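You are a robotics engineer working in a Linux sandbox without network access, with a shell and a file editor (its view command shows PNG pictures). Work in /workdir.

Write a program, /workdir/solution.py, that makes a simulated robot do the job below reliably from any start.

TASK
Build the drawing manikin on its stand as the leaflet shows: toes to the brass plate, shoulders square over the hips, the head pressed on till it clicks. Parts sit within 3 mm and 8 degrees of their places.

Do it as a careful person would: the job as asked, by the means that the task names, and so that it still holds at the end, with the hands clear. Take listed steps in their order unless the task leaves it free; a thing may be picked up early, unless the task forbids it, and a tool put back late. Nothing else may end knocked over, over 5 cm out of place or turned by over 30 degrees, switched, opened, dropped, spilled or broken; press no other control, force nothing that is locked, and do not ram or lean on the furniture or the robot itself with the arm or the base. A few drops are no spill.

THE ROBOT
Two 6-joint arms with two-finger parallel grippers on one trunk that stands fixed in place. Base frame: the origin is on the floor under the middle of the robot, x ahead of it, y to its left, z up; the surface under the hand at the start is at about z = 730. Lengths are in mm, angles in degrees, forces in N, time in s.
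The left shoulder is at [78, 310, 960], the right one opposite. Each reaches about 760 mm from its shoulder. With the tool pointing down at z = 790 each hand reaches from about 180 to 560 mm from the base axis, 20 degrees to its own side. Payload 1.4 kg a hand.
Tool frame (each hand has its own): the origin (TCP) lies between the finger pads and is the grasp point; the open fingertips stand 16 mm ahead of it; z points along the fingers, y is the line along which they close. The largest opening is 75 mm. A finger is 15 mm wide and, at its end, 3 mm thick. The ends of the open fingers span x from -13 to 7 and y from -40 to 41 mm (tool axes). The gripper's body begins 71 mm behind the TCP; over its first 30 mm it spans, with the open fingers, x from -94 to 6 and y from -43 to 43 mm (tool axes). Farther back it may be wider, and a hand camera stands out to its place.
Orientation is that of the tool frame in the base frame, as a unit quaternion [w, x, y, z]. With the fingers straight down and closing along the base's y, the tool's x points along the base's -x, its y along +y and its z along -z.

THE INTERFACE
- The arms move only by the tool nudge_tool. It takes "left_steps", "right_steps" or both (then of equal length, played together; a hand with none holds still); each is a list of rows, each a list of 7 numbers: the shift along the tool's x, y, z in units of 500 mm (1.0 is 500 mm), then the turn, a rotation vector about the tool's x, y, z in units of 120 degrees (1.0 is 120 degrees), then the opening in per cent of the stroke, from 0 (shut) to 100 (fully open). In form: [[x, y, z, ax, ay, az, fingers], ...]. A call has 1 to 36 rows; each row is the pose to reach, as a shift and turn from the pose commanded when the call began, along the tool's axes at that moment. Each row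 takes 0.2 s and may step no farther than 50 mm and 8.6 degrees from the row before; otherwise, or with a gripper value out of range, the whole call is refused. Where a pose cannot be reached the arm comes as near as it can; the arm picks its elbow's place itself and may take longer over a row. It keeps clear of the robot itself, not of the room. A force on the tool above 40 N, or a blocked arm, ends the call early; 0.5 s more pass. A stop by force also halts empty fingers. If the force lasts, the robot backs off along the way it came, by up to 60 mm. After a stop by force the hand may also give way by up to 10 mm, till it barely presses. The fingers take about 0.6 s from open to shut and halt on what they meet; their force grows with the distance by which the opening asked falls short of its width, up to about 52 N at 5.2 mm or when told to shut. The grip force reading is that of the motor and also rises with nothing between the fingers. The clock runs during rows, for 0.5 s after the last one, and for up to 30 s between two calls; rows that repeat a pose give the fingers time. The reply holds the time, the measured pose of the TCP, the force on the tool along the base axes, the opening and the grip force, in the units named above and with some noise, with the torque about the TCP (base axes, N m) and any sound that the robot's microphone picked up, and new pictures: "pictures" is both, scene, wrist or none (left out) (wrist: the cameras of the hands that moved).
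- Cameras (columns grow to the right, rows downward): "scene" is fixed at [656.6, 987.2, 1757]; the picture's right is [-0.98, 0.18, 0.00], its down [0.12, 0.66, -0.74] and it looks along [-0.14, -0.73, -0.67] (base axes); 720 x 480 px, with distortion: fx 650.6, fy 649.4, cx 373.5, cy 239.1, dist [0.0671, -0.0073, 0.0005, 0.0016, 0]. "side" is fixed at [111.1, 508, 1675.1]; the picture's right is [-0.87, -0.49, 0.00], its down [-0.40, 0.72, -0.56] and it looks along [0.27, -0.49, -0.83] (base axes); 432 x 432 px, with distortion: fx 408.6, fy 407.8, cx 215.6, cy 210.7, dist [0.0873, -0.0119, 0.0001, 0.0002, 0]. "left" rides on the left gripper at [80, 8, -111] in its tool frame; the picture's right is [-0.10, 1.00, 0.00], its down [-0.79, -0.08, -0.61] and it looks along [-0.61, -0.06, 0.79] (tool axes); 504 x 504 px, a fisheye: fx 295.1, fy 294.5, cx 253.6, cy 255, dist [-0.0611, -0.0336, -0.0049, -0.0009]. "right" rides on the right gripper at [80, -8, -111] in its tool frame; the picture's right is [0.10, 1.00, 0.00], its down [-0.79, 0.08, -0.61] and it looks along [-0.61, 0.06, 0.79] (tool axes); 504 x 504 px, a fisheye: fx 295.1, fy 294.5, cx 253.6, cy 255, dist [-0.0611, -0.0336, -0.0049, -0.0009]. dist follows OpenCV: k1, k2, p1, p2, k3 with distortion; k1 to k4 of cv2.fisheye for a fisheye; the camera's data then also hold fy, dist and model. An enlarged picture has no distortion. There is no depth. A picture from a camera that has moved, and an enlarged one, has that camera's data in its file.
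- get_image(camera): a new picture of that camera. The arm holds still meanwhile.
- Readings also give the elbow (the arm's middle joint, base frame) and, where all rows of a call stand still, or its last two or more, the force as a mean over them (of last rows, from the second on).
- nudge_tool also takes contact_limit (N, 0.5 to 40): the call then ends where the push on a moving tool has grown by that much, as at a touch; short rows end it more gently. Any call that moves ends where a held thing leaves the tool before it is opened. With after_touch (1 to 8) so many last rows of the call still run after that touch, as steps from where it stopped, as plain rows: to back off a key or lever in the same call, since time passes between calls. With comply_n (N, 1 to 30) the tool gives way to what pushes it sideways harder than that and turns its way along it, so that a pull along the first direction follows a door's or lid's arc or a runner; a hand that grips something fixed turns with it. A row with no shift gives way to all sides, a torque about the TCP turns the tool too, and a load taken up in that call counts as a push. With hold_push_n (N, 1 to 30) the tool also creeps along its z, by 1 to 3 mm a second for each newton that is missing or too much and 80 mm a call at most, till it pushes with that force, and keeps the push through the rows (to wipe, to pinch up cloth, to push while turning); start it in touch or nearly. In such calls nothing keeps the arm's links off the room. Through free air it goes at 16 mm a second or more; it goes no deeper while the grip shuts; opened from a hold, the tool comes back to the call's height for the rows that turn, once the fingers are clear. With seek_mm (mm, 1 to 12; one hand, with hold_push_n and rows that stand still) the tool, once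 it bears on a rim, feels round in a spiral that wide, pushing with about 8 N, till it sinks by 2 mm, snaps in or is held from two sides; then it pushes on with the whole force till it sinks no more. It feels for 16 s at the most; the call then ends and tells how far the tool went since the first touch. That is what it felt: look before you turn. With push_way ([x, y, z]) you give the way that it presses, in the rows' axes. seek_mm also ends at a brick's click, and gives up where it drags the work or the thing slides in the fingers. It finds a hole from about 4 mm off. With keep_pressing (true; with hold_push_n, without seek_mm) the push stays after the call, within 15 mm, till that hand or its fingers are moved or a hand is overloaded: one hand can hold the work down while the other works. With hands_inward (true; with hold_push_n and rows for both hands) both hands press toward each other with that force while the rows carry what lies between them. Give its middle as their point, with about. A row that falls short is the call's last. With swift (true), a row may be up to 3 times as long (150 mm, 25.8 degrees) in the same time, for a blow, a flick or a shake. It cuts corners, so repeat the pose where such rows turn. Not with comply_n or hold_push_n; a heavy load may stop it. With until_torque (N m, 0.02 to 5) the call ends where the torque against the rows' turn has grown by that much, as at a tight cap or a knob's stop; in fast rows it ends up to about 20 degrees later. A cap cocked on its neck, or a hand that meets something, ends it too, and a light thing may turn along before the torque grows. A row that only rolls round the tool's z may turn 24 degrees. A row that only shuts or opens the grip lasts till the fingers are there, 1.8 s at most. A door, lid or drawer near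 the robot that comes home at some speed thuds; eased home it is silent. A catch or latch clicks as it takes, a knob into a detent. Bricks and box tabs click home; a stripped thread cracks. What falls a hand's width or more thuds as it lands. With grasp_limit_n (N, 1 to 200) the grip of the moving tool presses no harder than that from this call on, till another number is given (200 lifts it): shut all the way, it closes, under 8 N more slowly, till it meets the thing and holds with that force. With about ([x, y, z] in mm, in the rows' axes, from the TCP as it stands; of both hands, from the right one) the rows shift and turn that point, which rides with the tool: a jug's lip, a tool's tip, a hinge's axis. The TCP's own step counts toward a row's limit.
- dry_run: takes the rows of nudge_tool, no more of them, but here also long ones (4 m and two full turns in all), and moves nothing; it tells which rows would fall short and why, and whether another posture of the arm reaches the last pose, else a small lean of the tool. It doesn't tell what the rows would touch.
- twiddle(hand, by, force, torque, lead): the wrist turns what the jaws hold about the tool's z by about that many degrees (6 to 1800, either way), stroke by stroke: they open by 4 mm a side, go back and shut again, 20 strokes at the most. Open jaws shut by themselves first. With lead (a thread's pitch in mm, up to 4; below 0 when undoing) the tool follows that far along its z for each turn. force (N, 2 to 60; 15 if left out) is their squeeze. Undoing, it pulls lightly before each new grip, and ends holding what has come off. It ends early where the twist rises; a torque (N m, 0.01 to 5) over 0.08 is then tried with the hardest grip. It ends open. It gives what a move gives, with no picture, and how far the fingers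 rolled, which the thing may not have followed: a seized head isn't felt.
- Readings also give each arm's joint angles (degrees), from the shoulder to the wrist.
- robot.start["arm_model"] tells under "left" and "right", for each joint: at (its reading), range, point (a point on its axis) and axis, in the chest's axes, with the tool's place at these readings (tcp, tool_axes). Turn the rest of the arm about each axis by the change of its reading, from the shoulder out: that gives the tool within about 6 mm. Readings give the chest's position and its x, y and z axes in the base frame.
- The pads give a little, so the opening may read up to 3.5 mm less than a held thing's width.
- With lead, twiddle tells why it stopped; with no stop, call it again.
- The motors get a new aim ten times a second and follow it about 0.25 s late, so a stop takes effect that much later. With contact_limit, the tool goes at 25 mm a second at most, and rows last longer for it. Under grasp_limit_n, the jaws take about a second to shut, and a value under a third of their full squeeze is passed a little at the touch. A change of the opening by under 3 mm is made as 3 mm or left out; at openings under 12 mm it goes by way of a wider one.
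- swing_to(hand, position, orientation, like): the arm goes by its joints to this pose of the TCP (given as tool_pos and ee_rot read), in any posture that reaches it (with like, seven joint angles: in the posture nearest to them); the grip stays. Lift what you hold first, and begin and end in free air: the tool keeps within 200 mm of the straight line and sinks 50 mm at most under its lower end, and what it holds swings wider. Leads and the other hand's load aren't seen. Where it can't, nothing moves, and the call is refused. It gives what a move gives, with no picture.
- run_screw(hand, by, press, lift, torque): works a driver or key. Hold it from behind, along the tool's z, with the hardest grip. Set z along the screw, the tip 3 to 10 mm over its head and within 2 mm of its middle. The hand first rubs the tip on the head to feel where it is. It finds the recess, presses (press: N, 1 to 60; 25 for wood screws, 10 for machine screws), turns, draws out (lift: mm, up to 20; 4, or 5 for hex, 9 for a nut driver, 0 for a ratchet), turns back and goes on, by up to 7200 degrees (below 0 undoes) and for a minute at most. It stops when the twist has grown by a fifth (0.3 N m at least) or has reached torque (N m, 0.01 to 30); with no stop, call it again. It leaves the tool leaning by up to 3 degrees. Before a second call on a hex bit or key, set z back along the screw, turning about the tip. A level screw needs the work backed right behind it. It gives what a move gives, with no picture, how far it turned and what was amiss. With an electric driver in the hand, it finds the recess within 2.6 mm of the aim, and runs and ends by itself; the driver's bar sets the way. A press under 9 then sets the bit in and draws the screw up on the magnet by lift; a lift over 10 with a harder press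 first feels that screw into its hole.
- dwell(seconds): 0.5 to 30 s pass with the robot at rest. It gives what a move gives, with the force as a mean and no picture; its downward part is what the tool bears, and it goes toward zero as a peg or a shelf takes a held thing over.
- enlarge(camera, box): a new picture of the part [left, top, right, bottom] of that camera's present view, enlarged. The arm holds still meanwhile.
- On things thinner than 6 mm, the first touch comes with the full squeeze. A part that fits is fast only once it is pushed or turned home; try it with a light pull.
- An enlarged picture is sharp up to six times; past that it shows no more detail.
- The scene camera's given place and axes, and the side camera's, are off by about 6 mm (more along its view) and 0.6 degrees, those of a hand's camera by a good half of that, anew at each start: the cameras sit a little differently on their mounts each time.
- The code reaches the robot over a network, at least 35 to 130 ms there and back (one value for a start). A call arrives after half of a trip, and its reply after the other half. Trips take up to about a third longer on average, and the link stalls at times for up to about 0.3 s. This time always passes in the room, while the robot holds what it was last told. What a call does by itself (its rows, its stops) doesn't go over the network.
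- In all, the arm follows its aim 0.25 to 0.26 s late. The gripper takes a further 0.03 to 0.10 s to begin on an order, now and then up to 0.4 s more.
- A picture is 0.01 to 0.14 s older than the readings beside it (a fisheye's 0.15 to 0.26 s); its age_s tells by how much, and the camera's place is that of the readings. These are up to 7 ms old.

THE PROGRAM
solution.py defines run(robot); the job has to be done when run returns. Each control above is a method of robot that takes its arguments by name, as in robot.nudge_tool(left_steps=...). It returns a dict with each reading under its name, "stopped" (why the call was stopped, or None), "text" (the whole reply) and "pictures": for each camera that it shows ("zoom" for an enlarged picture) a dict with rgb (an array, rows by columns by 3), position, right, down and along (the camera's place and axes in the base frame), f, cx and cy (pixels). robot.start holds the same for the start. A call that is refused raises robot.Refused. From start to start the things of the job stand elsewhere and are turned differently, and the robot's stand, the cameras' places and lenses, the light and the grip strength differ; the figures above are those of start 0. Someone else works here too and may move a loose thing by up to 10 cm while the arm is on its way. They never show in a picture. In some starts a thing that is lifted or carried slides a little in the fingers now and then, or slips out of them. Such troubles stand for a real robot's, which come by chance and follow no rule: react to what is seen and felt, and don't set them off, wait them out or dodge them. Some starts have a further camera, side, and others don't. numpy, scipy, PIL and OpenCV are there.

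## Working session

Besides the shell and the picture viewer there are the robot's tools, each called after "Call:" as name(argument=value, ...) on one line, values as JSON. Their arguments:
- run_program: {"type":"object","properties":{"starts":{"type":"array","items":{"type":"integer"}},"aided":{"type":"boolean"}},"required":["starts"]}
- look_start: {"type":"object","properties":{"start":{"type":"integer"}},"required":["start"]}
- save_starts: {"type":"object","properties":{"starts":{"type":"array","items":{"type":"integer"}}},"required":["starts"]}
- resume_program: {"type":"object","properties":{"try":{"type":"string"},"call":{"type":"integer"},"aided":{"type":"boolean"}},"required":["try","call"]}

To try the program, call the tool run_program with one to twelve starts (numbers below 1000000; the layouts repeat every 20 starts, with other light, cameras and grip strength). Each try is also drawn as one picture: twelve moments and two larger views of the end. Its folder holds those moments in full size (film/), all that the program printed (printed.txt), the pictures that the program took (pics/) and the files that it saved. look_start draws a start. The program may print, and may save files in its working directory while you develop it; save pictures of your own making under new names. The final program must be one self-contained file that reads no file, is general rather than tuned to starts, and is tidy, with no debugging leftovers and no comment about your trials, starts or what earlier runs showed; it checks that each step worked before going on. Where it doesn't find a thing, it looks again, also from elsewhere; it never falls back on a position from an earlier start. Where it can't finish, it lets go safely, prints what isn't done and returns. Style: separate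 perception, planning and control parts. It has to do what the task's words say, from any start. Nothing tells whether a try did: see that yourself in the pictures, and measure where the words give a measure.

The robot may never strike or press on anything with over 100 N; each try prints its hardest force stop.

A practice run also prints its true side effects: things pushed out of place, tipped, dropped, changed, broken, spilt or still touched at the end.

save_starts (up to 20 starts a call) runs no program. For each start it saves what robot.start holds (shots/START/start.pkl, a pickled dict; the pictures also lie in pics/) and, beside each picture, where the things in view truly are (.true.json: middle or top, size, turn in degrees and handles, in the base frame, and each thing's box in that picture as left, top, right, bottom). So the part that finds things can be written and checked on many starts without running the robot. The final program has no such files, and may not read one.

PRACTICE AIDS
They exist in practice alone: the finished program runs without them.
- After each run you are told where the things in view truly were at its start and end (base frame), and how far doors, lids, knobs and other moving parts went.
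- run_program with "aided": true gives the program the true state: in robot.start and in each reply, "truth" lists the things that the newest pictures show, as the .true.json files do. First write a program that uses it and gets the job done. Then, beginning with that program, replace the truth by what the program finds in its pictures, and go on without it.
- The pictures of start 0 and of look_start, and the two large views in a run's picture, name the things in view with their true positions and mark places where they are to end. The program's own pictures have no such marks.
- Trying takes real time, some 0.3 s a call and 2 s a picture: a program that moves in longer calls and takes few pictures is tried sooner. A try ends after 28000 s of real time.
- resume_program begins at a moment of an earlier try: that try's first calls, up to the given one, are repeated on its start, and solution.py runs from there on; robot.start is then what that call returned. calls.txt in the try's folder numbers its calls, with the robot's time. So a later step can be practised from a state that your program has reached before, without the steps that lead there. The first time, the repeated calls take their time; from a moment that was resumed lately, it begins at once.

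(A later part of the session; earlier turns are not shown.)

```bash
cd /workdir && cat src/c_vision.py src/d_belief.py
```

```text
# ======================================================================================
# Perception 1: finding the outlines of known shapes in a picture.
# ======================================================================================


def chroma(rgb):
    """How warm and how red a colour is, whatever its brightness."""
    log = np.log(rgb + 4)
    return np.stack([log[..., 0] - log[..., 2], log[..., 0] - log[..., 1]], -1)


def sample(image, uv):
    flat = np.ascontiguousarray(uv.reshape(len(uv), -1, 2), np.float32)
    out = cv2.remap(image, flat, None, cv2.INTER_LINEAR, borderMode=cv2.BORDER_REPLICATE)
    return out.reshape(uv.shape[:-1] + image.shape[2:])


def camera_frame(picture):
    T = frame(picture["position"])
    T[:3, :3] = Rotation.from_matrix(np.c_[picture["right"], picture["down"], picture["along"]]).as_matrix()
    return T


class Lens:
    def __init__(self, picture):
        self.focal = np.array([picture["f"], picture.get("fy", picture["f"])])
        self.centre = np.array([picture["cx"], picture["cy"]])
        self.fisheye = np.asarray(picture["dist"]) if picture.get("model") == "fisheye" else None
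        self.size = np.array(picture["rgb"].shape[1::-1])

    def bend(self, angle):
        return angle * np.polyval(np.r_[self.fisheye[::-1], 1], angle ** 2)

    def project(self, points):
        """Pixels of points in the camera's frame."""
        if self.fisheye is None:
            flat = points[..., :2] / np.maximum(points[..., 2:], 1e-3)
        else:
            off = np.maximum(norm(points[..., :2]), 1e-9)
            flat = points[..., :2] * (self.bend(np.minimum(np.arctan2(off, points[..., 2]), 1.25)) / off)[..., None]
        return flat * self.focal + self.centre

    def ray(self, uv):
        """The direction in which a pixel looks."""
        flat = (uv - self.centre) / self.focal
        if self.fisheye is not None:
            angles = np.linspace(0, 1.25, 100)
            flat = unit(flat) * np.tan(np.interp(norm(flat), self.bend(angles), angles))
        return np.r_[flat, 1]

    def sees(self, uv, margin=4):
        inside = ((uv > margin) & (uv < self.size - 1 - margin)).all(-1)
        if self.fisheye is not None:
            inside &= norm(uv - self.centre) < 0.92 * self.focal[0] - margin
        return inside


class View:
    """A picture, the camera that took it, and how much each pixel looks like each material."""

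    def __init__(self, picture, camera, grey):
        self.lens, self.camera = Lens(picture), camera
        self.rgb = cv2.GaussianBlur(picture["rgb"].astype(np.float32), (0, 0), 0.7)
        smooth = cv2.GaussianBlur(self.rgb, (0, 0), 0.8)
        warm, red = np.moveaxis(chroma(smooth) - np.float32(grey), -1, 0)
        hue = red - 0.39 * warm
        self.looks = {
            WOOD: ramp(warm, 0.18, 0.45) * ramp(hue, 0.13, 0.06) * ramp(hue, -0.17, -0.11),
            WALNUT: ramp(warm, 0.0, 0.2) * ramp(hue - 0.04 * warm, -0.01, 0.04),
            BRASS: ramp(warm, 0.3, 0.5) * ramp(hue, -0.02, -0.1),
            DARK: -1.5 * np.log(np.minimum(smooth.mean(-1), 130) + 4),
        }


class Contour:
    """Points of one body's visible outline, in its own frame and in the picture, with outward normals."""

    def __init__(self, view, body, material, point, uv, normal):
        self.view, self.body = view, body
        self.material, self.point, self.uv, self.normal = material, point, uv, normal

    def motion(self):
        """The points' pixels now, and how far they go along their normals as the body moves."""
        T = inv(self.view.camera.pose) @ self.body.pose
        seen = apply(T, self.point)
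        uv = self.view.lens.project(seen)
        slope = np.stack([((self.view.lens.project(seen + d) - uv) * self.normal).sum(1)
                          for d in np.eye(3) * 0.01], 1) / 0.01 @ T[:3, :3]
        return uv, np.c_[slope, np.cross(self.point, slope) * RAD]

    def best_shift(self, reach):
        """The shift in the picture that lays the outline best on the edges of its materials."""
        pick = np.linspace(0, len(self.uv) - 1, min(len(self.uv), 200)).astype(int)
        material, uv, normal = self.material[pick], self.uv[pick], self.normal[pick]
        step = max(1.5, reach / 14)
        ticks = np.arange(-np.ceil(reach / step), np.ceil(reach / step) + 1) * step
        shifts = np.stack(np.meshgrid(ticks, ticks), -1).reshape(-1, 2)
        score = np.zeros(len(shifts))
        gap = 1.5 + step
        for kind in set(material) & set(self.view.looks):
            image = cv2.GaussianBlur(self.view.looks[kind], (0, 0), 0.5 * step)
            rows = material == kind
            at = uv[rows, None] + shifts
            edge = sample(image, at - gap * normal[rows, None]) - sample(image, at + gap * normal[rows, None])
            score += (edge * self.view.lens.sees(at, 0)).sum(0)
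        score = (score + 1) * (1 - 0.2 * (norm(shifts) / reach) ** 2)
        return shifts[score.argmax()]

    def seek(self, reach, shift=(0, 0)):
        """Finds where along each normal the material ends, and how clear that edge is (0 to 1)."""
        view, normal, half = self.view, self.normal, 4
        steps = np.arange(-reach - half, reach + half + 1)
        line = (self.uv + shift)[:, None] + steps[None, :, None] * normal[:, None]
        lines = [line + side * (normal[:, ::-1] * [1, -1])[:, None] for side in (-1.2, 0, 1.2)]
        colour = sum(sample(view.rgb, part) for part in lines) / 3
        look = np.zeros(colour.shape[:2])
        for kind in set(self.material) & set(view.looks):
            rows = self.material == kind
            look[rows] = sum(sample(view.looks[kind], part[rows]) for part in lines) / 3
        width = 2 * reach + 1
        inside = sum(look[:, i:i + width] for i in range(half - 1)) / (half - 1)
        outside = sum(look[:, i:i + width] for i in range(half + 2, 2 * half + 1)) / (half - 1)
        shade = ramp(colour.mean(-1), 42, 24)
        inside = np.maximum(inside, 0.42 * shade[:, 1:1 + width])
        inside[self.material == STEEL] = 0.42
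        jump = norm(colour[:, half + 1:half + 1 + width] - colour[:, half - 1:half - 1 + width])
        jump /= jump.max(1, keepdims=True) + 1e-6
        offsets = steps[half:-half]
        best = ((inside - outside) * (0.5 + 0.5 * jump) * (1 - 0.3 * (offsets / (reach + 1)) ** 2)).argmax(1)
        rows = np.arange(len(best))
        near = colour[rows[:, None], best[:, None] + np.arange(2 * half + 1)]
        contrast = near[:, -2:].mean(1) - near[:, :2].mean(1)
        slope = np.maximum((np.diff(near, axis=1) * unit(contrast)[:, None]).sum(-1), 0) ** 2
        fine = slope @ (np.arange(2 * half) - half + 0.5) / (slope.sum(1) + 1e-9)
        self.reach = reach
        self.merged = (np.minimum(inside, outside)[:, reach] > 0.5) | (shade.min(1) > 0.5)
        self.edge = self.uv + shift + (offsets[best] + fine)[:, None] * normal
        self.clear = (ramp((inside - outside)[rows, best], 0.25, 0.6) * ramp(norm(contrast), 5, 14)
                      * view.lens.sees(self.edge))


def hull(uv):
    return cv2.convexHull(np.round(uv * 8).astype(np.int32))


def paint(view, bodies):
    """What each pixel should show (8 times the body's index plus the material, or -1), and about how far off.

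    Pins and the stand count as farther than they are, and the grippers as nearer, to be hidden or hide in doubt.
    """
    lens = view.lens
    labels = np.full(lens.size[::-1], -1, np.int16)
    depths = np.full(lens.size[::-1], 1e6, np.float32)
    cells = []
    for index, body in enumerate(bodies):
        points = apply(inv(view.camera.pose) @ body.pose, body.shape.points)
        uv = np.clip(lens.project(points), -2e4, 2e4)
        ahead = points[:, 2] > 0.2 * norm(points)
        if not ahead.any() or (uv[ahead].max(0) < 0).any() or (uv[ahead].min(0) > lens.size).any():
            continue
        for start, stop, material in body.shape.cells:
            if ahead[start:stop].all():
                depth = norm(points[start:stop].mean(0)) + {WALNUT: 90, STEEL: 30, DARK: -22}.get(material, 0)
                cells.append((depth, index * 8 + material, hull(uv[start:stop])))
    for depth, label, corners in sorted(cells, key=lambda cell: -cell[0]):
        cv2.fillConvexPoly(labels, corners, label, shift=3)
        cv2.fillConvexPoly(depths, corners, float(depth), shift=3)
    return labels, depths


def contours(view, bodies, wanted, spacing=4.0):
    """The outlines of the wanted bodies, less what is hidden or stands before the same material."""
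    lens = view.lens
    labels, depths = paint(view, bodies)
    fringe = cv2.dilate(np.uint8(labels % 8 == DARK), np.ones((int(lens.focal[0] / 30) | 1,) * 2, np.uint8))
    found = []
    for index in np.flatnonzero(np.bincount(labels[labels >= 0] // 8)):
        body = bodies[index]
        if body not in wanted:
            continue
        material, point, at, normal = rim(body.shape, inv(view.camera.pose) @ body.pose, lens, spacing)
        inner, outer, farther = (tuple(np.clip(np.round(at + step * normal), 0, lens.size - 1).astype(int).T[::-1])
                                 for step in (-1.5, 2.5, 5))
        keep = lens.sees(at, 6) & (labels[inner] == index * 8 + material) & ((material != STEEL) | (fringe[inner] == 0))
        for beyond in (outer, farther):
            keep &= (depths[beyond] > depths[inner]) & ((labels[beyond] < 0) | (labels[beyond] % 8 != material))
        keep &= (labels[outer] // 8 != index) | (material == BRASS) | (material == STEEL)
        if keep.sum() >= 6:
            found.append(Contour(view, body, material[keep], point[keep], at[keep], normal[keep]))
    return found


def rim(shape, T, lens, spacing):
    """Evenly spaced points on the edges at which a shape turns away from the camera."""
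    points = apply(T, shape.points)
    uv, ahead = np.clip(lens.project(points), -2e4, 2e4), points[:, 2] > 0.2 * norm(points)
    facing = ((origin(inv(T)) - shape.centres) * shape.normals).sum(1) > 0
    edge = np.flatnonzero((facing[shape.sides[:, 0]] != facing[shape.sides[:, 1]]) & ahead[shape.edges].all(1))
    ends = shape.edges[edge]
    length = np.minimum(norm(uv[ends[:, 1]] - uv[ends[:, 0]]), 1500) + 1e-6
    total = np.cumsum(length)
    spots = np.arange(spacing / 2, length.sum(), spacing)
    which = np.minimum(np.searchsorted(total, spots), len(edge) - 1)
    share = (1 - (total[which] - spots) / length[which])[:, None]
    edge, ends = edge[which], ends[which]
    start, stop = shape.points[ends[:, 0]], shape.points[ends[:, 1]]
    point = start + (stop - start) * share
    at = lens.project(apply(T, point))
    normal = unit(lens.project(apply(T, point + 0.01 * (stop - start))) - at)[:, ::-1] * [1, -1]
    outward = lens.project(apply(T, point + 0.1 * shape.normals[shape.sides[edge]].sum(1))) - at
    return shape.materials[edge], point, at, normal * np.sign((normal * outward).sum(1))[:, None]


# ======================================================================================
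# Perception 2: one Kalman filter over the parts' poses and the errors of arms and cameras.
# ======================================================================================


class Node:
    """A frame that hangs on a parent: at its rest pose, but for an error that the filter estimates."""

    size = 6

    def __init__(self, parent=None, rest=np.eye(4), shape=None):
        self.parent, self.rest, self.shape = parent, rest, shape
        self.span = slice(0, 0)

    def local(self, error):
        """The pose on the parent, and how it moves with the error."""
        if not len(error):
            return self.rest, np.zeros((6, 0))
        return self.rest @ frame(error[:3], error[3:]), np.eye(6)


class Wrist(Node):
    """The tool as the joints give it, each of them off by an offset and by its sag under load."""

    size = 12

    def __init__(self, linkage):
        super().__init__()
        self.linkage, self.joints = linkage, linkage.zero

    def local(self, error):
        load = self.linkage.load(self.joints)
        joints = self.joints + error[:6] + error[6:] * load
        T = self.linkage.pose(joints)
        J = np.kron(np.eye(2), T[:3, :3].T) @ self.linkage.jacobian(joints)
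        return T, np.c_[J, J * load]


class Belief:
    def __init__(self):
        self.nodes, self.state, self.spread = [], np.zeros(0), np.zeros((0, 0))

    def add(self, node, doubt=None):
        """Takes a node in; without a doubt (standard deviations of its error) it is rigid on its parent."""
        if doubt is not None:
            node.span = slice(len(self.state), len(self.state) + node.size)
            self.state = np.pad(self.state, (0, node.size))
            self.spread = np.pad(self.spread, (0, node.size))
            self.spread[node.span, node.span] = np.diag(np.square(doubt))
        self.nodes.append(node)
        self.refresh()
        return node

    def remove(self, node):
        self.nodes.remove(node)
        self.state = np.delete(self.state, node.span)
        self.spread = np.delete(np.delete(self.spread, node.span, 0), node.span, 1)
        for other in self.nodes:
            if other.span.start > node.span.start:
                other.span = slice(other.span.start - node.size, other.span.stop - node.size)
        self.refresh()

    @property
    def bodies(self):
        return [node for node in self.nodes if node.shape is not None]

    def refresh(self):
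        """Gives each node its pose in the base frame, and its slope: how that moves with the state."""
        done = set()

        def settle(node):
            if node in done:
                return
            done.add(node)
            local, own = node.local(self.state[node.span])
            node.pose, node.slope = local, np.zeros((6, len(self.state)))
            if node.parent is not None:
                settle(node.parent)
                node.pose, node.slope = node.parent.pose @ local, adjoint(inv(local)) @ node.parent.slope
            node.slope[:, node.span] += own

        for each in self.nodes:
            settle(each)

    def fade(self, node, doubt, keep=0.0):
        """Keeps only a share of what is known of a node's error, and tops its doubt up again."""
        keep = np.broadcast_to(keep, node.size)
        self.state[node.span] *= keep
        self.spread[node.span] *= keep[:, None]
        self.spread[:, node.span] *= keep
        self.spread[node.span, node.span] += np.diag((1 - keep ** 2) * np.square(doubt))
        self.refresh()

    def blur(self, node, doubt):
        """Allows for a motion of the node that was not seen."""
        self.spread[node.span, node.span] += np.diag(np.square(doubt))

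    def hang(self, node, parent, rest, doubt):
        node.parent, node.rest = parent, rest
        self.fade(node, doubt)

    def save(self):
        return self.state.copy(), self.spread.copy()

    def restore(self, saved):
        self.state, self.spread = saved[0].copy(), saved[1].copy()
        self.refresh()

    def relative(self, node, other):
        """How a node moves with the state as seen from another, in its own axes."""
        return node.slope - adjoint(inv(node.pose) @ other.pose) @ other.slope

    def doubt(self, node, other):
        slope = self.relative(node, other)
        return np.sqrt(np.abs(np.diag(slope @ self.spread @ slope.T)))

    def fit(self, views, wanted, rounds=5):
        """Lays the wanted bodies' outlines on the pictures' edges; tells how well each of them matches."""
        start, prior = self.state.copy(), self.spread
        for turn in range(rounds):
            found = [contour for view in views for contour in contours(view, self.bodies, wanted)]
            for contour in found:
                rows = contour.motion()[1] @ self.relative(contour.body, contour.view.camera)
                play = 3 * np.sqrt(np.quantile(((rows @ prior) * rows).sum(1), 0.8))
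                shift = contour.best_shift(min(play, 70)) if turn == 0 and play > 7 else (0, 0)
                contour.seek(int(max(3, min(play + 2, 14) * 0.72 ** turn)), shift)
                contour.offset = ((contour.edge - contour.uv - shift) * contour.normal).sum(1)
            for _ in range(3):
                H, g = np.zeros_like(prior), np.zeros_like(start)
                for contour in found:
                    slope = self.relative(contour.body, contour.view.camera)
                    information, pull = evidence(contour)
                    H += slope.T @ information @ slope
                    g += slope.T @ pull
                spread = np.linalg.solve(np.eye(len(start)) + prior @ H, prior)
                self.state = start + spread @ (g + H @ (self.state - start))
                self.refresh()
                for contour in found:
                    contour.offset = ((contour.edge - contour.motion()[0]) * contour.normal).sum(1)
        self.spread = (spread + spread.T) / 2
        return {body: match([contour for contour in found if contour.body is body]) for body in wanted}


def evidence(contour):
    """What a contour's edges tell about a small motion of its body, as information and pull.

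    Stray edges count little, and so do errors that the whole outline shares: a shift or a swelling.
    """
    uv, rows = contour.motion()
    offset = ((contour.edge - uv) * contour.normal).sum(1)
    pixels_per_mm = np.median(norm(rows[:, :3]))
    noise = max(np.hypot(0.35, 0.1 * pixels_per_mm), (contour.reach - 2) / 4)
    weight = contour.clear / (1 + (contour.offset / (1.5 * noise)) ** 2) / noise ** 2 * min(1, 2 / pixels_per_mm)
    rows = np.c_[rows, contour.normal, contour.material != STEEL, contour.material == STEEL]
    H, g = rows.T @ (rows * weight[:, None]), rows.T @ (weight * offset)
    shared = np.hypot([0.1, 0.1, 0.2, 0.5], np.array([0.04, 0.04, 0.05, 0.1]) * pixels_per_mm)
    lean = H[:6, 6:] @ inv(H[6:, 6:] + np.diag(shared ** -2.0))
    return H[:6, :6] - lean @ H[6:, :6], g[:6] - lean @ g[6:]


def match(found):
    """The share of a body's outline that lies on clear edges; little if little of it is in view."""
    hits = [np.zeros(0)]
    for contour in found:
        near = np.abs(contour.offset) < max(1.5, 0.5 * np.median(norm(contour.motion()[1][:, :3])))
        hits.append((ramp(contour.clear, 0, 0.45) * near)[(contour.material != STEEL) & ~contour.merged])
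    hits = np.concatenate(hits)
    return hits.sum() / max(len(hits), 20)


ON_BOARD = np.array([1, 1, 0.1, 0.1, 0.1, 2])
FOUND = np.array([30, 30, 0.1, 0.1, 0.1, 12])
LET_GO = np.array([0.4, 0.4, 3, 1.5, 1.5, 4])
JOSTLED = np.array([0.08, 0.08, 0.05, 0.25, 0.25, 0.6])
IN_HAND = np.array([1.5, 1.5, 1.5, 2.5, 2.5, 2.5])
TOOL_PLAY = np.array([0.7, 0.7, 0.7, 0.25, 0.25, 0.25])


class Part(Node):
    def __init__(self, kind, parent, rest):
        super().__init__(parent, rest, kind.shape)
        self.kind = kind

    def unsure(self, doubt):
        """The doubt without the turn that a round part does not show."""
        return doubt * [1, 1, 1, 1, 1, self.kind.period > 0]


class Hand:
    """Where one arm's tool, fingers and camera truly are.

    The readings are the motors'. Pulled by their command, they run ahead of the links: by the gears' flex,
    and in the first joint, which no weight bears on, by its backlash.
    """

    FLEX = np.array([0.055, 0.055, 0.025, 0.03, 0.08, 0.08])
    BACKLASH = 0.15
    TAUT = 0.12

    def __init__(self, belief, start, side):
        self.belief, self.side = belief, side
        self.linkage = Linkage(start, side)
        picture = start["pictures"][side]
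        self.lens = Lens(picture)
        self.grey = chroma(picture["rgb"][440:500, 200:300].reshape(-1, 3).mean(0))
        self.wrist = belief.add(Wrist(self.linkage), [1, 1, 1, 1.5, 1.5, 1.5, 0, 0.08, 0.2, 0.5, 0.5, 0])
        self.tool = belief.add(Node(self.wrist, shape=PALM), TOOL_PLAY)
        self.fingers = [belief.add(Node(self.tool, shape=shape)) for shape in FINGERS.values()]
        self.wrist.joints = self.command = self.read(start)
        mount = inv(self.linkage.pose(self.joints)) @ camera_frame(picture)
        self.camera = belief.add(Node(self.tool, mount), [3, 3, 3, 0.35, 0.35, 0.35])
        self.held = None
        self.outward = 1 if side == "left" else -1
        self.home = self.linkage.solve(frame((340, 290 * self.outward, 1020)) @ turned(Y, 150), self.joints)[0]
        self.take(start)

    @property
    def joints(self):
        return self.wrist.joints

    def read(self, reply):
        """The joint angles, refined by the tool's pose, which is read more finely."""
        coarse = np.array(reply[self.side + "_joint angles"])[Linkage.MOVING]
        T = frame(reply[self.side + "_tool_pos"])
        T[:3, :3] = Rotation.from_quat(np.roll(reply[self.side + "_ee_rot"], -1)).as_matrix()
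        weight = 1 / np.array([0.04] * 3 + [0.04] * 3)
        J = self.linkage.jacobian(coarse) * weight[:, None]
        error = difference(self.linkage.pose(coarse), T) * weight
        return coarse + np.linalg.solve(J.T @ J + np.eye(6) / 0.03 ** 2, J.T @ error)

    def take(self, reply):
        """Follows the readings of a reply."""
        motors = self.read(reply)
        self.pull = self.command - motors
        joints = motors - self.FLEX * self.pull
        if abs(self.pull[0]) > self.TAUT:
            joints[0] -= self.BACKLASH * np.sign(self.pull[0])
        else:
            joints[0] = np.clip(self.joints[0], joints[0] - self.BACKLASH, joints[0] + self.BACKLASH)
        travel = np.abs(joints - self.joints).max()
        self.wrist.joints = joints
        self.width = reply[self.side + "_gripper_width"]
        for finger, side in zip(self.fingers, FINGERS):
            finger.rest = moved(Y, side * self.width / 2)
        self.belief.fade(self.tool, TOOL_PLAY, np.exp(-max(travel - 0.3, 0) / 30))

    def command_for(self, joints, pull):
        """The command that pulls so hard at links that stand at these angles."""
        command = joints + pull * (1 + self.FLEX)
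        command[..., 0] += self.BACKLASH * np.clip(pull[0] / self.TAUT, -1, 1)
        return command

    def true_joints(self, joints):
        error = self.belief.state[self.wrist.span]
        return joints + error[:6] + error[6:] * self.linkage.load(joints)

    def tool_at(self, joints):
        return self.linkage.pose(self.true_joints(joints)) @ inv(self.wrist.pose) @ self.tool.pose

    def tool_for(self, seat, height):
        """Where the tool is when the held part is that high over a seat."""
        return seat @ moved(Z, height) @ inv(self.held.pose) @ self.tool.pose

    def carried(self):
        """Points on what the hand holds, in the tool's frame."""
        if self.held is None:
            return np.zeros((0, 3))
        return apply(inv(self.tool.pose) @ self.held.pose, self.held.shape.skin)

    def solve(self, goal, seed):
        """The joint readings at which the tool truly is at the goal, and by how much they miss it."""
        joints, miss = self.linkage.solve(goal @ inv(self.tool.pose) @ self.wrist.pose, self.true_joints(seed))
        return 2 * joints - self.true_joints(joints), miss

    def view(self, picture):
        return View(picture, self.camera, self.grey)

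    def frame_around(self, points, margin):
        """The square of the camera's picture that holds these points."""
        uv = self.lens.project(apply(inv(self.camera.pose), points))
        low, high = np.clip(uv.min(0), 40, self.lens.size - 40), np.clip(uv.max(0), 40, self.lens.size - 40)
        half = np.clip((high - low).max() / 2 + margin, 42, 190)
        middle = np.clip((low + high) / 2, half, self.lens.size - half)
        return [int(value) for value in np.r_[middle - half, middle + half]]
```

```bash
cd /workdir && cat src/e_world.py
```

```text
# ======================================================================================
# Perception 3: the things on the board, and the search for those not yet known.
# ======================================================================================


class World:
    """All that the program knows of the robot and of the parts."""

    def __init__(self, start):
        self.belief = Belief()
        self.hands = [Hand(self.belief, start, side) for side in ("left", "right")]
        self.board = self.belief.add(Node(None, moved(Z, 738)), [0, 0, 8, 0, 0, 0])
        self.parts, self.pegs = [], np.zeros((0, 3))
        self.back, self.span = np.inf, (-np.inf, np.inf)

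    def other(self, hand):
        return self.hands[hand is self.hands[0]]

    def loose(self, kind):
        return [part for part in self.parts if part.kind is kind and part.parent is self.board]

    def add(self, kind, rest, doubt):
        part = Part(kind, self.board, rest)
        self.parts.append(self.belief.add(part, part.unsure(doubt)))
        return part

    def forget(self, part):
        self.parts.remove(part)
        self.belief.remove(part)

    def fence(self):
        """Marks out the parts' area; behind it stands the leaflet, and beside it may stand other things."""
        places = np.array([origin(part.pose) for part in self.parts])
        self.pegs = np.array([origin(part.pose @ moved(Z, 10)) for part in self.parts if part.kind is not WAIST])
        self.back, self.span = places[:, 0].max() + 70, (places[:, 1].min() - 55, places[:, 1].max() + 55)


class Search:
    """Lays silhouettes over those pixels of a view that no known body accounts for."""

    def __init__(self, world, view):
        self.view, self.camera = view, inv(world.board.pose) @ view.camera.pose
        free = cv2.dilate(np.uint8(paint(view, world.belief.bodies)[0] >= 0), np.ones((3, 3), np.uint8)) == 0
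        cross = cv2.getStructuringElement(cv2.MORPH_CROSS, (3, 3))
        self.signs = {material: np.float32((view.looks[material] + cv2.dilate(view.looks[material], cross) - 1) * free)
                      for material in (WOOD, WALNUT, BRASS)}

    def seeds(self, material):
        """Pixels spread along the middles of the patches of a material."""
        depth = cv2.distanceTransform(np.uint8(self.signs[material] > 0), cv2.DIST_L2, 3)
        seeds = []
        while depth.max() > 3.5:
            pixel = cv2.minMaxLoc(depth)[3]
            cv2.circle(depth, pixel, int(max(14, 1.5 * depth.max())), 0, -1)
            if self.view.lens.sees(np.array(pixel), 50) and self.within_reach(self.beneath(pixel, 25)):
                seeds.append(np.array(pixel, float))
        return seeds

    def within_reach(self, point):
        return norm(point - origin(self.camera)) < 480 and point[0] > 200 and norm(point[:2]) < 720

    def beneath(self, pixel, height):
        """The point that a pixel shows, if that is so high over the board."""
        eye, ray = origin(self.camera), self.camera[:3, :3] @ self.view.lens.ray(np.array(pixel, float))
        return eye + ray * (height - eye[2]) / min(ray[2], -0.05)

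    def settle(self, shape, rest, pixel, reach):
        """Sets a shape down under a pixel and shifts it to where it fits best: score, pose and pixel."""
        middle = apply(rest, shape.middle)
        rest = frame(self.beneath(pixel, middle[2]) - middle) @ rest
        points = apply(inv(self.camera) @ rest, shape.points)
        uv = self.view.lens.project(points)
        scale = 1.25 * norm(points.mean(0)) / self.view.lens.focal[0]
        uv = uv * scale
        corner = uv.min(0) - 6
        size = np.minimum(uv.max(0) - corner + 6, 300).astype(int)
        crop = np.c_[np.eye(2) * scale, reach - corner]
        scores, weights = [], []
        for material in {cell[2] for cell in shape.cells} - {STEEL}:
            mask = np.zeros(size[::-1], np.uint8)
            for start, stop, _ in (cell for cell in shape.cells if cell[2] == material):
                cv2.fillConvexPoly(mask, hull(uv[start:stop] - corner), 1, shift=3)
            disc = cv2.getStructuringElement(cv2.MORPH_ELLIPSE, (7, 7))
            zones = (mask, 0.25), (mask - cv2.erode(mask, disc), 0.25), (cv2.dilate(mask, disc) - mask, -0.5)
            template = sum(zone * (weight / max(zone.sum(), 1)) for zone, weight in zones)
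            window = cv2.warpAffine(self.signs[material], crop, tuple(size + 2 * reach))
            scores.append(cv2.matchTemplate(window, np.float32(template), cv2.TM_CCORR))
            weights.append(np.sqrt(mask.sum() + 1))
        _, score, _, at = cv2.minMaxLoc(np.average(scores, 0, weights))
        pixel = pixel + (np.array(at) - reach) / scale
        return score, frame(self.beneath(pixel, middle[2]) - apply(rest, shape.middle)) @ rest, pixel

    def guesses(self, kinds, pixel):
        """Ways to explain the patch at a pixel, two at most for a kind: score, kind and pose, the likeliest first."""
        found = []
        for kind in kinds:
            reach = int(max(26, kind.shape.points[:, 1].max()))
            rough = [self.settle(kind.shape, rest, pixel, reach) for rest in standing(kind)]
            rough.sort(key=lambda fit: -fit[0])
            unlike = [fit for fit in rough if norm(difference(fit[1], rough[0][1])[3:]) > 75]
            for _, rest, at in rough[:1] + unlike[:1]:
                score, rest, _ = self.settle(kind.shape, rest, at, 3)
                found.append((score, kind, rest))
        return sorted(found, key=lambda guess: -guess[0])


def recognise(world, view, kinds, pixel):
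    """The kind and the pose of what an enlarged picture shows at a pixel, if one guess clearly fits best."""
    guesses = Search(world, view).guesses(kinds, pixel)
    saved, trials = world.belief.save(), []
    for score, kind, rest in guesses[:4]:
        if score > max(guesses[0][0] - 0.15, 0.45):
            part = world.add(kind, rest, FOUND)
            matched = world.belief.fit([view], [part])[part]
            trials.append((matched + score, kind, rest, apply(inv(view.camera.pose) @ part.pose, kind.shape.skin)))
            world.forget(part)
            world.belief.restore(saved)
    if not trials:
        return None
    best, kind, rest, skin = max(trials, key=lambda trial: trial[0])
    rivals = [merit for merit, other, _, points in trials
              if other is not kind or cKDTree(skin).query(points)[0].max() > 6]
    return (kind, rest) if best > max(rivals + [1.25]) + 0.1 else None


def standing(kind):
    return turned(Z, np.arange(0, kind.period or 1, 20))
```

```bash
cd /workdir && cat src/f_plan.py
```

```text
# ======================================================================================
# Planning: clearances, routes, grasps and viewpoints.
# ======================================================================================

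FAR = 45.0
LINK_RADIUS = 42.0
LIFT, HOVER = 40.0, 22.0
PITCHES = (50, 57, 42, 64, 72, 33, 80)
LOOKOUTS = [((340, 170, 980), 0, 30), ((340, 130, 1000), 25, 25), ((370, 330, 960), -35, 32), ((340, 290, 1020), 0, 30),
            ((300, 60, 930), -15, 20), ((330, 260, 900), 10, 22)]  # for the left hand: place, yaw and pitch


class Trouble(Exception):
    """A step that cannot be done."""


class Slot:
    """A place in the manikin: the kind of part that goes there, and the seats (slot, index) it rests on."""

    def __init__(self, name, kind, *seats, over=0.0):
        self.name, self.kind, self.seats, self.over = name, kind, seats, over
        self.pin = seats[0][0].kind.pin - over if seats else 0
        self.part = None

    def carrier(self):
        """The part that takes this one along when it moves."""
        below = self.seats[0][0]
        while len(self.seats) > 1 and below.seats:
            below = below.seats[0][0]
        return below.part

    def approach(self):
        """From the seat to where the part hovers over its pin."""
        return self.ideal()[:3, 2] * (self.pin + HOVER)

    def ideal(self):
        """Where the part's origin is in a manikin that stands quite straight."""
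        if not self.seats:
            return self.part.pose
        frames = [slot.ideal() @ slot.kind.seats[index] @ moved(Z, self.over) for slot, index in self.seats]
        return between(frames[0], frames[-1], 0.5)

    def target(self):
        """Where the part's origin has to be, given where the parts under it are now."""
        frames = [slot.part.pose @ slot.kind.seats[index] @ moved(Z, self.over) for slot, index in self.seats]
        if len(frames) == 1:
            return frames[0]
        base = self.carrier().pose
        first, second = (origin(inv(base) @ T @ moved(Z, self.pin)) for T in frames)
        across = first - second
        return base @ frame((first + second) / 2 - self.pin * Z, Z * np.arctan2(-across[0], across[1]) / RAD)

    def error(self, part):
        """The part's shift and turn from its place, less any turn that leaves it the same."""
        error = twist(inv(self.target()) @ part.pose)
        error[5] = wrap(error[5], part.kind.period) if part.kind.period else 0
        return error


def sits(error, share=1.0):
    """Whether a part that is so far from its place is within that share of the tolerance."""
    return norm(error[:3]) < 3 * share and norm(error[3:]) < 8 * share


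def leaflet():
    """The stand, and the slots in the order in which the leaflet fills them."""
    def pair(name, kind, seats):
        return [Slot(f"{side} {name}", kind, seat) for side, seat in zip(("right", "left"), seats)]

    stand = Slot("stand", STAND)
    shins = pair("shin", SHIN, [(stand, 0), (stand, 1)])
    thighs = pair("thigh", THIGH, [(shin, 0) for shin in shins])
    hips = Slot("hips", HIPS, *[(thigh, 0) for thigh in thighs])
    waist = Slot("waist", WAIST, (hips, 0))
    chest = Slot("chest", CHEST, (hips, 0), over=origin(WAIST.seats[0])[2])
    head = Slot("head", HEAD, (chest, 2))
    arms = pair("upper arm", UPPER_ARM, [(chest, 0), (chest, 1)])
    forearms = pair("forearm", FOREARM, [(arm, 0) for arm in arms])
    hands = pair("hand", HAND, [(forearm, 0) for forearm in forearms])
    return stand, [*shins, *thighs, hips, waist, chest, head, *arms, *forearms, *hands]


def attitude(yaw, pitch):
    """The tool pointing down, swung forward by pitch and then about the vertical by yaw."""
    return turned(Z, yaw) @ turned(Y, 180 - np.asarray(pitch))


def gripper_skin(width):
    return np.concatenate([PALM.skin] + [shape.skin + side * width / 2 * Y for side, shape in FINGERS.items()])


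def link_points(hand, joints):
    """Points along the forearm and the wrist."""
    points = hand.linkage.chain(hand.true_joints(joints))[1]
    shares = np.linspace(0, 1, 6)[:, None]
    return np.concatenate([points[..., 2:3, :] * (1 - shares) + points[..., 3:4, :] * shares, points[..., 4:, :]], -2)


def strain(hand, joints):
    """Grows as joints near their ends, the elbow straightens or the wrist's axes line up."""
    margin = np.minimum(joints - hand.linkage.low, hand.linkage.high - joints)
    return (ramp(margin, 14, 0) ** 2).sum(-1) * 8 + 8 * ramp(joints[..., 2], 65, 25) ** 2 \
        + 6 * ramp(np.abs(joints[..., 4] - 90), 55, 85) ** 2


class Room:
    """What one hand has to keep clear of."""

    def __init__(self, world, hand, without=(), other_at=None):
        self.hand, self.floor = hand, origin(world.board.pose)[2]
        things = [part for part in world.parts if part not in without and part is not hand.held]
        points = [apply(part.pose, part.shape.skin) for part in things]
        self.things = cKDTree(np.concatenate([np.zeros((1, 3)), world.pegs] + points))
        self.back, self.span = world.back, world.span
        other = world.other(hand)
        joints, width, carried = other_at or (other.joints, other.width, other.carried())
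        self.links = cKDTree(link_points(other, joints))
        self.gripper = cKDTree(apply(other.tool_at(joints), np.r_[gripper_skin(width), carried]))

    def distance(self, points, radius=0.0):
        """How far the nearest of these points is from anything, up to FAR."""
        height = points[:, 2] - self.floor
        bound = FAR + radius
        return min(height.min(), bound, (self.back + 0.6 * height - points[:, 0]).min(),
                   self.things.query(points, distance_upper_bound=bound)[0].min(),
                   self.gripper.query(points, distance_upper_bound=bound + 10)[0].min() - 10,
                   self.links.query(points[::3], distance_upper_bound=bound + LINK_RADIUS)[0].min() - LINK_RADIUS
                   ) - radius

    def straying(self, joints):
        """How far the hand reaches down beside the parts' area, where other things may stand."""
        points = apply(self.hand.tool_at(joints), PALM.skin)
        beside = np.maximum(self.span[0] - points[:, 1], points[:, 1] - self.span[1])
        return max(np.minimum(beside, self.floor + 170 - points[:, 2]).max(), 0)

    def clearance(self, joints, skin):
        """For each posture of the arm, how far it and these points on its tool are from anything."""
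        return np.array([min(self.distance(apply(tool, skin)), self.distance(links, LINK_RADIUS))
                         for tool, links in zip(self.hand.tool_at(joints), link_points(self.hand, joints))])


def joint_line(hand, start, stop, spacing):
    """Postures between two, such that the hand goes about that far from one to the next."""
    a, b = hand.linkage.pose(np.array([start, stop]))
    gap = difference(a, b)
    length = max(norm(gap[:3]), 3 * norm(gap[3:]), 3 * np.abs(stop - start).max())
    return np.linspace(start, stop, int(length / spacing) + 2)


def plan_route(world, hand, goal):
    """Postures that lead from the present one to the goal, well clear of everything."""
    room = Room(world, hand)
    skin = np.r_[gripper_skin(hand.width), hand.carried()]
    ends = np.array([hand.joints, goal])
    out = hand.outward
    offsets = np.array([(0, 0, 0), (0, 0, 40), (0, 0, 90), (0, 0, 150), (-50, 0, 30), (-110, 0, 60), (-150, 0, 130),
                        (-30, 70 * out, 40), (-90, 110 * out, 90)], float)
    needs = np.minimum(room.clearance(ends, skin) - 1.5, 24)
    stubs = []
    for end, need in zip(ends, needs):
        vias, miss = hand.solve(frame(offsets) @ hand.tool_at(end), end)
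        stubs.append([])
        for via, length in zip(vias[miss < 25], norm(offsets[miss < 25])):
            clear = room.clearance(joint_line(hand, end, via, 18), skin)
            if clear.min() >= need:
                stubs[-1].append((via, length, clear[-1]))
    pairs = sorted(itertools.product(*stubs), key=lambda pair: pair[0][1] + pair[1][1])
    best, route = 8.0, None
    for (first, _, first_clear), (second, _, second_clear) in pairs:
        if min(first_clear, second_clear) > best:
            clear = room.clearance(joint_line(hand, first, second, 22), skin).min()
            if clear > best:
                best, route = clear, [first, second, goal]
            if best >= 22:
                break
    if route is None:
        raise Trouble(f"the {hand.side} hand finds no clear way")
    return route


class Stance:
    """A way for a hand to stand around a part: where its tool is, and along which line it comes and goes."""

    def __init__(self, grasp, joints, way, width, opening, cost):
        self.grasp, self.joints, self.way = grasp, joints, way
        self.width, self.opening, self.cost = width, opening, cost


def stances(world, hand, part, pose, lift, grasps, width):
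    """For each grasp (the tool in the part's frame), the stance around the part at this pose, or None.

    The hand has to reach as well when the part is lifted from there.
    """
    room = Room(world, hand, without=[part])
    joints, miss = hand.solve(pose @ grasps, hand.home)
    lifted, short = hand.solve(frame(lift) @ pose @ grasps, joints)
    strains = np.maximum(strain(hand, joints), strain(hand, lifted))
    own = cKDTree(part.shape.skin)
    top = part.shape.points[:, 2].max()
    found = [None] * len(grasps)
    for i in np.flatnonzero((np.maximum(miss, short) < 0.5) & (strains < 6)):
        options = []
        for opening in np.unique(np.minimum([width + 12, width + 22], STROKE)):
            skin = gripper_skin(opening)
            around = min(room.clearance(joints[i:i + 1], skin)[0],
                         own.query(apply(grasps[i], skin), distance_upper_bound=FAR)[0].min() + 5)
            options.append((around, opening, skin))
        around, opening, skin = max(options, key=lambda option: option[0])
        if around < 3:
            continue
        options = []
        for way in (-(width + 30) * grasps[i, :3, 2], (top - grasps[i, 2, 3] + 25) * Z,
                    unit(Z - grasps[i, :3, 2]) * (width + 45)):
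            backed = frame(np.outer([0.3, 0.65, 1], way)) @ grasps[i]
            path, off = hand.solve(pose @ backed, joints[i])
            if off.max() < 0.5:
                clear = np.minimum(room.clearance(path, skin), [
                    own.query(apply(T, skin), distance_upper_bound=FAR)[0].min() + 6 for T in backed])
                options.append((min(clear.min(), around, 16) + 0.1 * clear[-1], way))
        if options:
            clear, way = max(options, key=lambda option: option[0])
            cost = (strains[i] + 14 * ramp(clear, 20, 4) ** 2 + room.straying(joints[i]) / 8
                    + ((joints[i, 4] - 90) / 60) ** 2 + (joints[i, 0] / 50) ** 2)
            found[i] = Stance(grasps[i], joints[i], way, width, opening, cost)
    return found


def plan_transfer(world, part, slot):
    """The hand and its stance around the part that suit best, both for taking it and for putting it on."""
    kind, best = part.kind, (np.inf,)
    for pitch, hand, (height, depth, width, sides) in itertools.product(PITCHES, world.hands, kind.grips):
        penalty = ((pitch - 52) / 20) ** 2 + depth / 12 + 2 * ramp(hand.outward * origin(part.pose)[1], 0, -100)
        if penalty >= best[0]:
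            continue
        yaws = np.arange(-180, 180, 15) if sides is None else np.array(sides)
        grasps = moved(Z, height) @ attitude(yaws, pitch) @ frame((2, 0, -depth))
        there = stances(world, hand, part, slot.ideal(), slot.approach(), grasps, width)
        if not any(there):
            continue
        here = stances(world, hand, part, part.pose, LIFT * Z, grasps, width)
        for (i, pick), (j, place) in itertools.product(enumerate(here), enumerate(there)):
            if pick and place and (i == j or not kind.period) and pick.cost + place.cost + penalty < best[0]:
                best = (pick.cost + place.cost + penalty, hand, pick)
    if len(best) == 1:
        raise Trouble(f"no hand can take the {kind.name} to its place")
    return best[1:]


def plan_placing(world, hand, slot):
    """How to turn the held part about its axis, which leaves it the same, and the hand's stance at the goal."""
    part = hand.held
    spins = np.arange(0, 360, part.kind.period or 15)
    grasps = turned(Z, spins) @ inv(part.pose) @ hand.tool.pose
    found = stances(world, hand, part, slot.ideal(), slot.approach(), grasps, hand.width + 1)
    if not any(found):
        raise Trouble(f"the {hand.side} hand cannot set the {part.kind.name} down as it holds it")
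    return min((pair for pair in zip(spins, found) if pair[1]), key=lambda pair: pair[1].cost)


def plan_watch(world, hand, spot, across=None, other_at=None, ignore=()):
    """A posture from which the hand's camera sees a spot closely, square to the direction across if one is given."""
    yaw, pitch, distance, lift = (grid.ravel() for grid in np.meshgrid(
        np.arange(-90, 91, 15), (35, 50, 62, 75), (190, 235, 290), (10, 25)))
    turn = attitude(yaw, pitch)
    sight = (turned(Z, yaw) @ turned(Y, lift))[:, :3, 0]
    eye = spot - distance[:, None] * sight
    tools = frame(eye) @ turn @ frame(-origin(hand.camera.rest))
    joints, miss = hand.solve(tools, hand.home)
    seen = (inv(tools @ hand.camera.rest) @ np.r_[spot, 1])[:, :3]
    below = np.arctan2(-seen[:, 1], seen[:, 2]) / RAD
    cost = strain(hand, joints) + distance / 100 + ((below - 12) / 15) ** 2 + lift / 30
    if across is not None:
        cost += 12 * (sight @ unit(across)) ** 2
    room = Room(world, hand, other_at=other_at)
    blinds = Room(world, hand, without=ignore, other_at=other_at)
    skin = gripper_skin(STROKE)
    best = (np.inf, None)
    for i in np.argsort(cost):
        if miss[i] < 1 and cost[i] < best[0]:
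            clear = room.clearance(joints[i:i + 1], skin)[0]
            line = np.linspace(eye[i], spot - 22 * sight[i], 30)
            hidden = min(blinds.things.query(line)[0].min(), blinds.gripper.query(line[:-5])[0].min())
            total = cost[i] + 6 * ramp(clear, 40, 22) + 5 * ramp(hidden, 16, 3) + room.straying(joints[i]) / 8
            if clear > 22 and total < best[0]:
                best = (total, joints[i])
    if best[1] is None:
        raise Trouble(f"the {hand.side} hand finds no place to look from")
    return best[1]
```

```bash
cd /workdir && cat src/g_arm.py
```

```text
# ======================================================================================
# Control 1: moving one arm, whose joints are soft and stick.
# ======================================================================================


class Arm:
    """A joint slips only once its command leads it by some way; under a lesser pull it creeps."""

    CREEP_PULL = np.array([0.33, 1.1, 0.55, 0.8, 0.5, 0.5])
    CREEP_RATE = np.array([0.023, 0.0072, 0.021, 0.005, 0.002, 0.006])  # per second
    LOAD_SHARE = np.array([0, 0.9, 0.6, 0.3, 0, 0])  # of the friction at the usual load
    USUAL_LOAD = np.array([1, 7, 4.7, 0.85, 1, 1])  # N m
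    STIFFNESS = np.array([1.4, 1.4, 1.4, 0.17, 0.17, 0.17])  # N m per degree
    FELT = np.array([0.65, 0.65, 0.65, 0.07, 0.07, 0.07])  # the part of it that the force reading shows
    FOLD = np.array([0, -0.5, 1, -0.5, 0, 0])

    def __init__(self, robot, world, hand):
        self.robot, self.world, self.hand = robot, world, hand
        self.lead = np.array([[0.5, 1.3, 1.05, 1.45, 1.0, 0.85], [-0.5, -1.85, -1.45, -1.5, -1.0, -0.85]])
        self.fingers = 100.0
        self.reply = robot.start

    def take(self, reply):
        self.reply = reply
        for hand in self.world.hands:
            hand.take(reply)

    def send(self, commands, **options):
        """Plays joint commands, one a row, as steps of the tool."""
        hand = self.hand
        rows, last = [], hand.command
        for command in commands:
            gap = difference(*hand.linkage.pose(np.array([last, command])))
            rows += list(np.linspace(last, command, int(max(norm(gap[:3]) / 45, norm(gap[3:]) / 7.5)) + 2)[1:])
            last = command
        for first in range(0, len(rows), 36):
            chunk = np.array(rows[first:first + 36])
            steps = twist(inv(hand.linkage.pose(hand.command)) @ hand.linkage.pose(chunk)) / ([500] * 3 + [120] * 3)
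            steps = [[*map(float, step), self.fingers] for step in steps]
            reply = self.robot.nudge_tool(**{hand.side + "_steps": steps}, pictures="none", **options)
            if reply["stopped"]:
                self.regain(reply)
                raise Trouble(f"the {hand.side} arm was stopped: {reply['stopped']}")
            hand.command = chunk[-1]
            self.take(reply)
        return self.reply

    def regain(self, reply):
        """After a stop the command is unknown; a move to where the hand is makes it known again."""
        side = self.hand.side
        self.hand.command = self.hand.read(reply)
        self.take(self.robot.swing_to(hand=side, position=reply[side + "_tool_pos"],
                                      orientation=reply[side + "_ee_rot"], like=reply[side + "_joint angles"]))

    def steady(self):
        """Takes the pull off the joints, but for enough to keep the first one's backlash taken up."""
        pull = np.eye(6)[0] * np.copysign(0.2, self.hand.pull[0])
        for _ in range(3):
            self.send([self.hand.command_for(self.hand.joints, pull)])
            if abs(self.hand.pull[0]) > self.hand.TAUT:
                break

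    def follow(self, postures, spacing=26):
        """Goes through the postures, each joint's command leading it by what its friction takes."""
        hand = self.hand
        commands, way, last = [], np.zeros(6), hand.joints
        for posture in postures:
            if np.abs(posture - last).max() > 0.02:
                change = posture - last
                way = np.sign(change) * (np.abs(change) > 0.15)
                for joints in joint_line(hand, last, posture, spacing)[1:]:
                    friction = 1 + self.LOAD_SHARE * (np.abs(hand.linkage.load(joints)) / self.USUAL_LOAD - 1)
                    commands.append(hand.command_for(joints, np.select([way > 0, way < 0], self.lead) * friction))
                last = posture
        if commands:
            self.send(commands + commands[-1:] * 2 + [hand.command_for(last, np.eye(6)[0] * 0.25 * way[0])])
            short = np.clip(last - hand.joints, -0.6, 0.6) * (np.abs(change) > 1)
            self.lead += 0.15 * short * np.array([way > 0, way < 0])

    def travel(self, joints):
        self.follow(plan_route(self.world, self.hand, joints))

    def slide(self, goal, spacing=12):
        """A straight move of the tool, as far as the arm reaches; it ends some two millimetres off."""
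        tool = self.hand.tool.pose
        count = int(norm(origin(goal) - origin(tool)) / 20) + 1
        joints, miss = self.hand.solve(between(tool, goal, np.arange(1, count + 1) / count), self.hand.joints)
        self.follow(joints[np.maximum.accumulate(miss) < 3], spacing)

    def fold_error(self):
        """By how much the motors' aims miss the command in the fold of the arm, as the force reading shows."""
        hand = self.hand
        force_by_pull = -inv(hand.linkage.jacobian(hand.joints).T)[:3] * RAD * 1000 * self.FELT
        fold = force_by_pull @ self.FOLD
        return (self.reply[hand.side + "_wrist_force"] - force_by_pull @ hand.pull) @ fold / (fold @ fold)

    def lean(self, pull):
        """Puts a pull on the first three joints, turning the command as little as the wrist's joints allow."""
        hand = self.hand
        command = hand.command_for(hand.joints, np.r_[pull, 0, 0, 0] - self.GAIN * self.fold_error() * self.FOLD)
        if self.HOLD:
            turns = hand.linkage.jacobian(hand.joints)[3:]
            wrist = np.linalg.solve(turns[:, 3:], turns @ (hand.command - command))
            command[3:] += np.clip(wrist, -self.CREEP_PULL[3:], self.CREEP_PULL[3:])
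        self.send([command] * 3)

    def creep(self, point, goal, axis=Z, across=0.2, along=0.6):
        """Brings a point of the tool to a goal, slowly: across the axis sooner than along it.

        It gives up when a joint slips or when the point comes no nearer.
        """
        hand = self.hand
        distances = [np.inf] * 10
        while True:
            at = apply(hand.tool.pose, point)
            height = (goal - at) @ axis
            aside = goal - at - height * axis
            distances.append(2 * norm(aside) + abs(height))
            if (norm(aside) < across and abs(height) < along) or min(distances[-10:]) > min(distances[:-10]) - 0.2:
                break
            way = aside + np.clip(height, -1, 1) * axis
            speeds = hand.linkage.jacobian(hand.true_joints(hand.joints), point)[:3] * self.CREEP_RATE
            velocity = speeds @ (hand.pull + self.fold_error() * self.FOLD)
            if velocity @ unit(way) > max(0.7 * norm(velocity), 0.02):
                self.send([hand.command] * int(np.clip(way @ velocity / (velocity @ velocity) - 0.5, 0.6, 6) / 0.2))
            else:
                pull = np.linalg.solve(speeds[:, :3], way)
                self.lean(pull / max(np.abs(pull / self.CREEP_PULL[:3]).max(), 3.5))
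            if norm(apply(hand.tool.pose, point) - at) > 2:
                break
        self.steady()

    def press(self, tool, point, force):
        """Pulls at the joints so that a point of the tool, posed so, bears with this force on what it touches."""
        hand = self.hand
        joints = hand.solve(tool, hand.joints)[0]
        torque = force @ hand.linkage.jacobian(hand.true_joints(joints), point)[:3] / RAD / 1000
        command = hand.command_for(joints, torque / self.STIFFNESS)
        return self.send(list(np.linspace(hand.command, command, 4)[1:]) + [command] * 2)

    def grip(self, width, **options):
        self.fingers = float(np.clip(width / STROKE * 100, 0, 100))
        return self.send([self.hand.command] * 4, **options)

    def picture(self, points=None, margin=10):
        """A view from this hand's camera: all of it, or enlarged around some points."""
        side = self.hand.side
        if points is None:
            return self.hand.view(self.robot.get_image(camera=side)["pictures"][side])
        reply = self.robot.enlarge(camera=side, box=self.hand.frame_around(points, margin))
        return self.hand.view(reply["pictures"]["zoom"])
```

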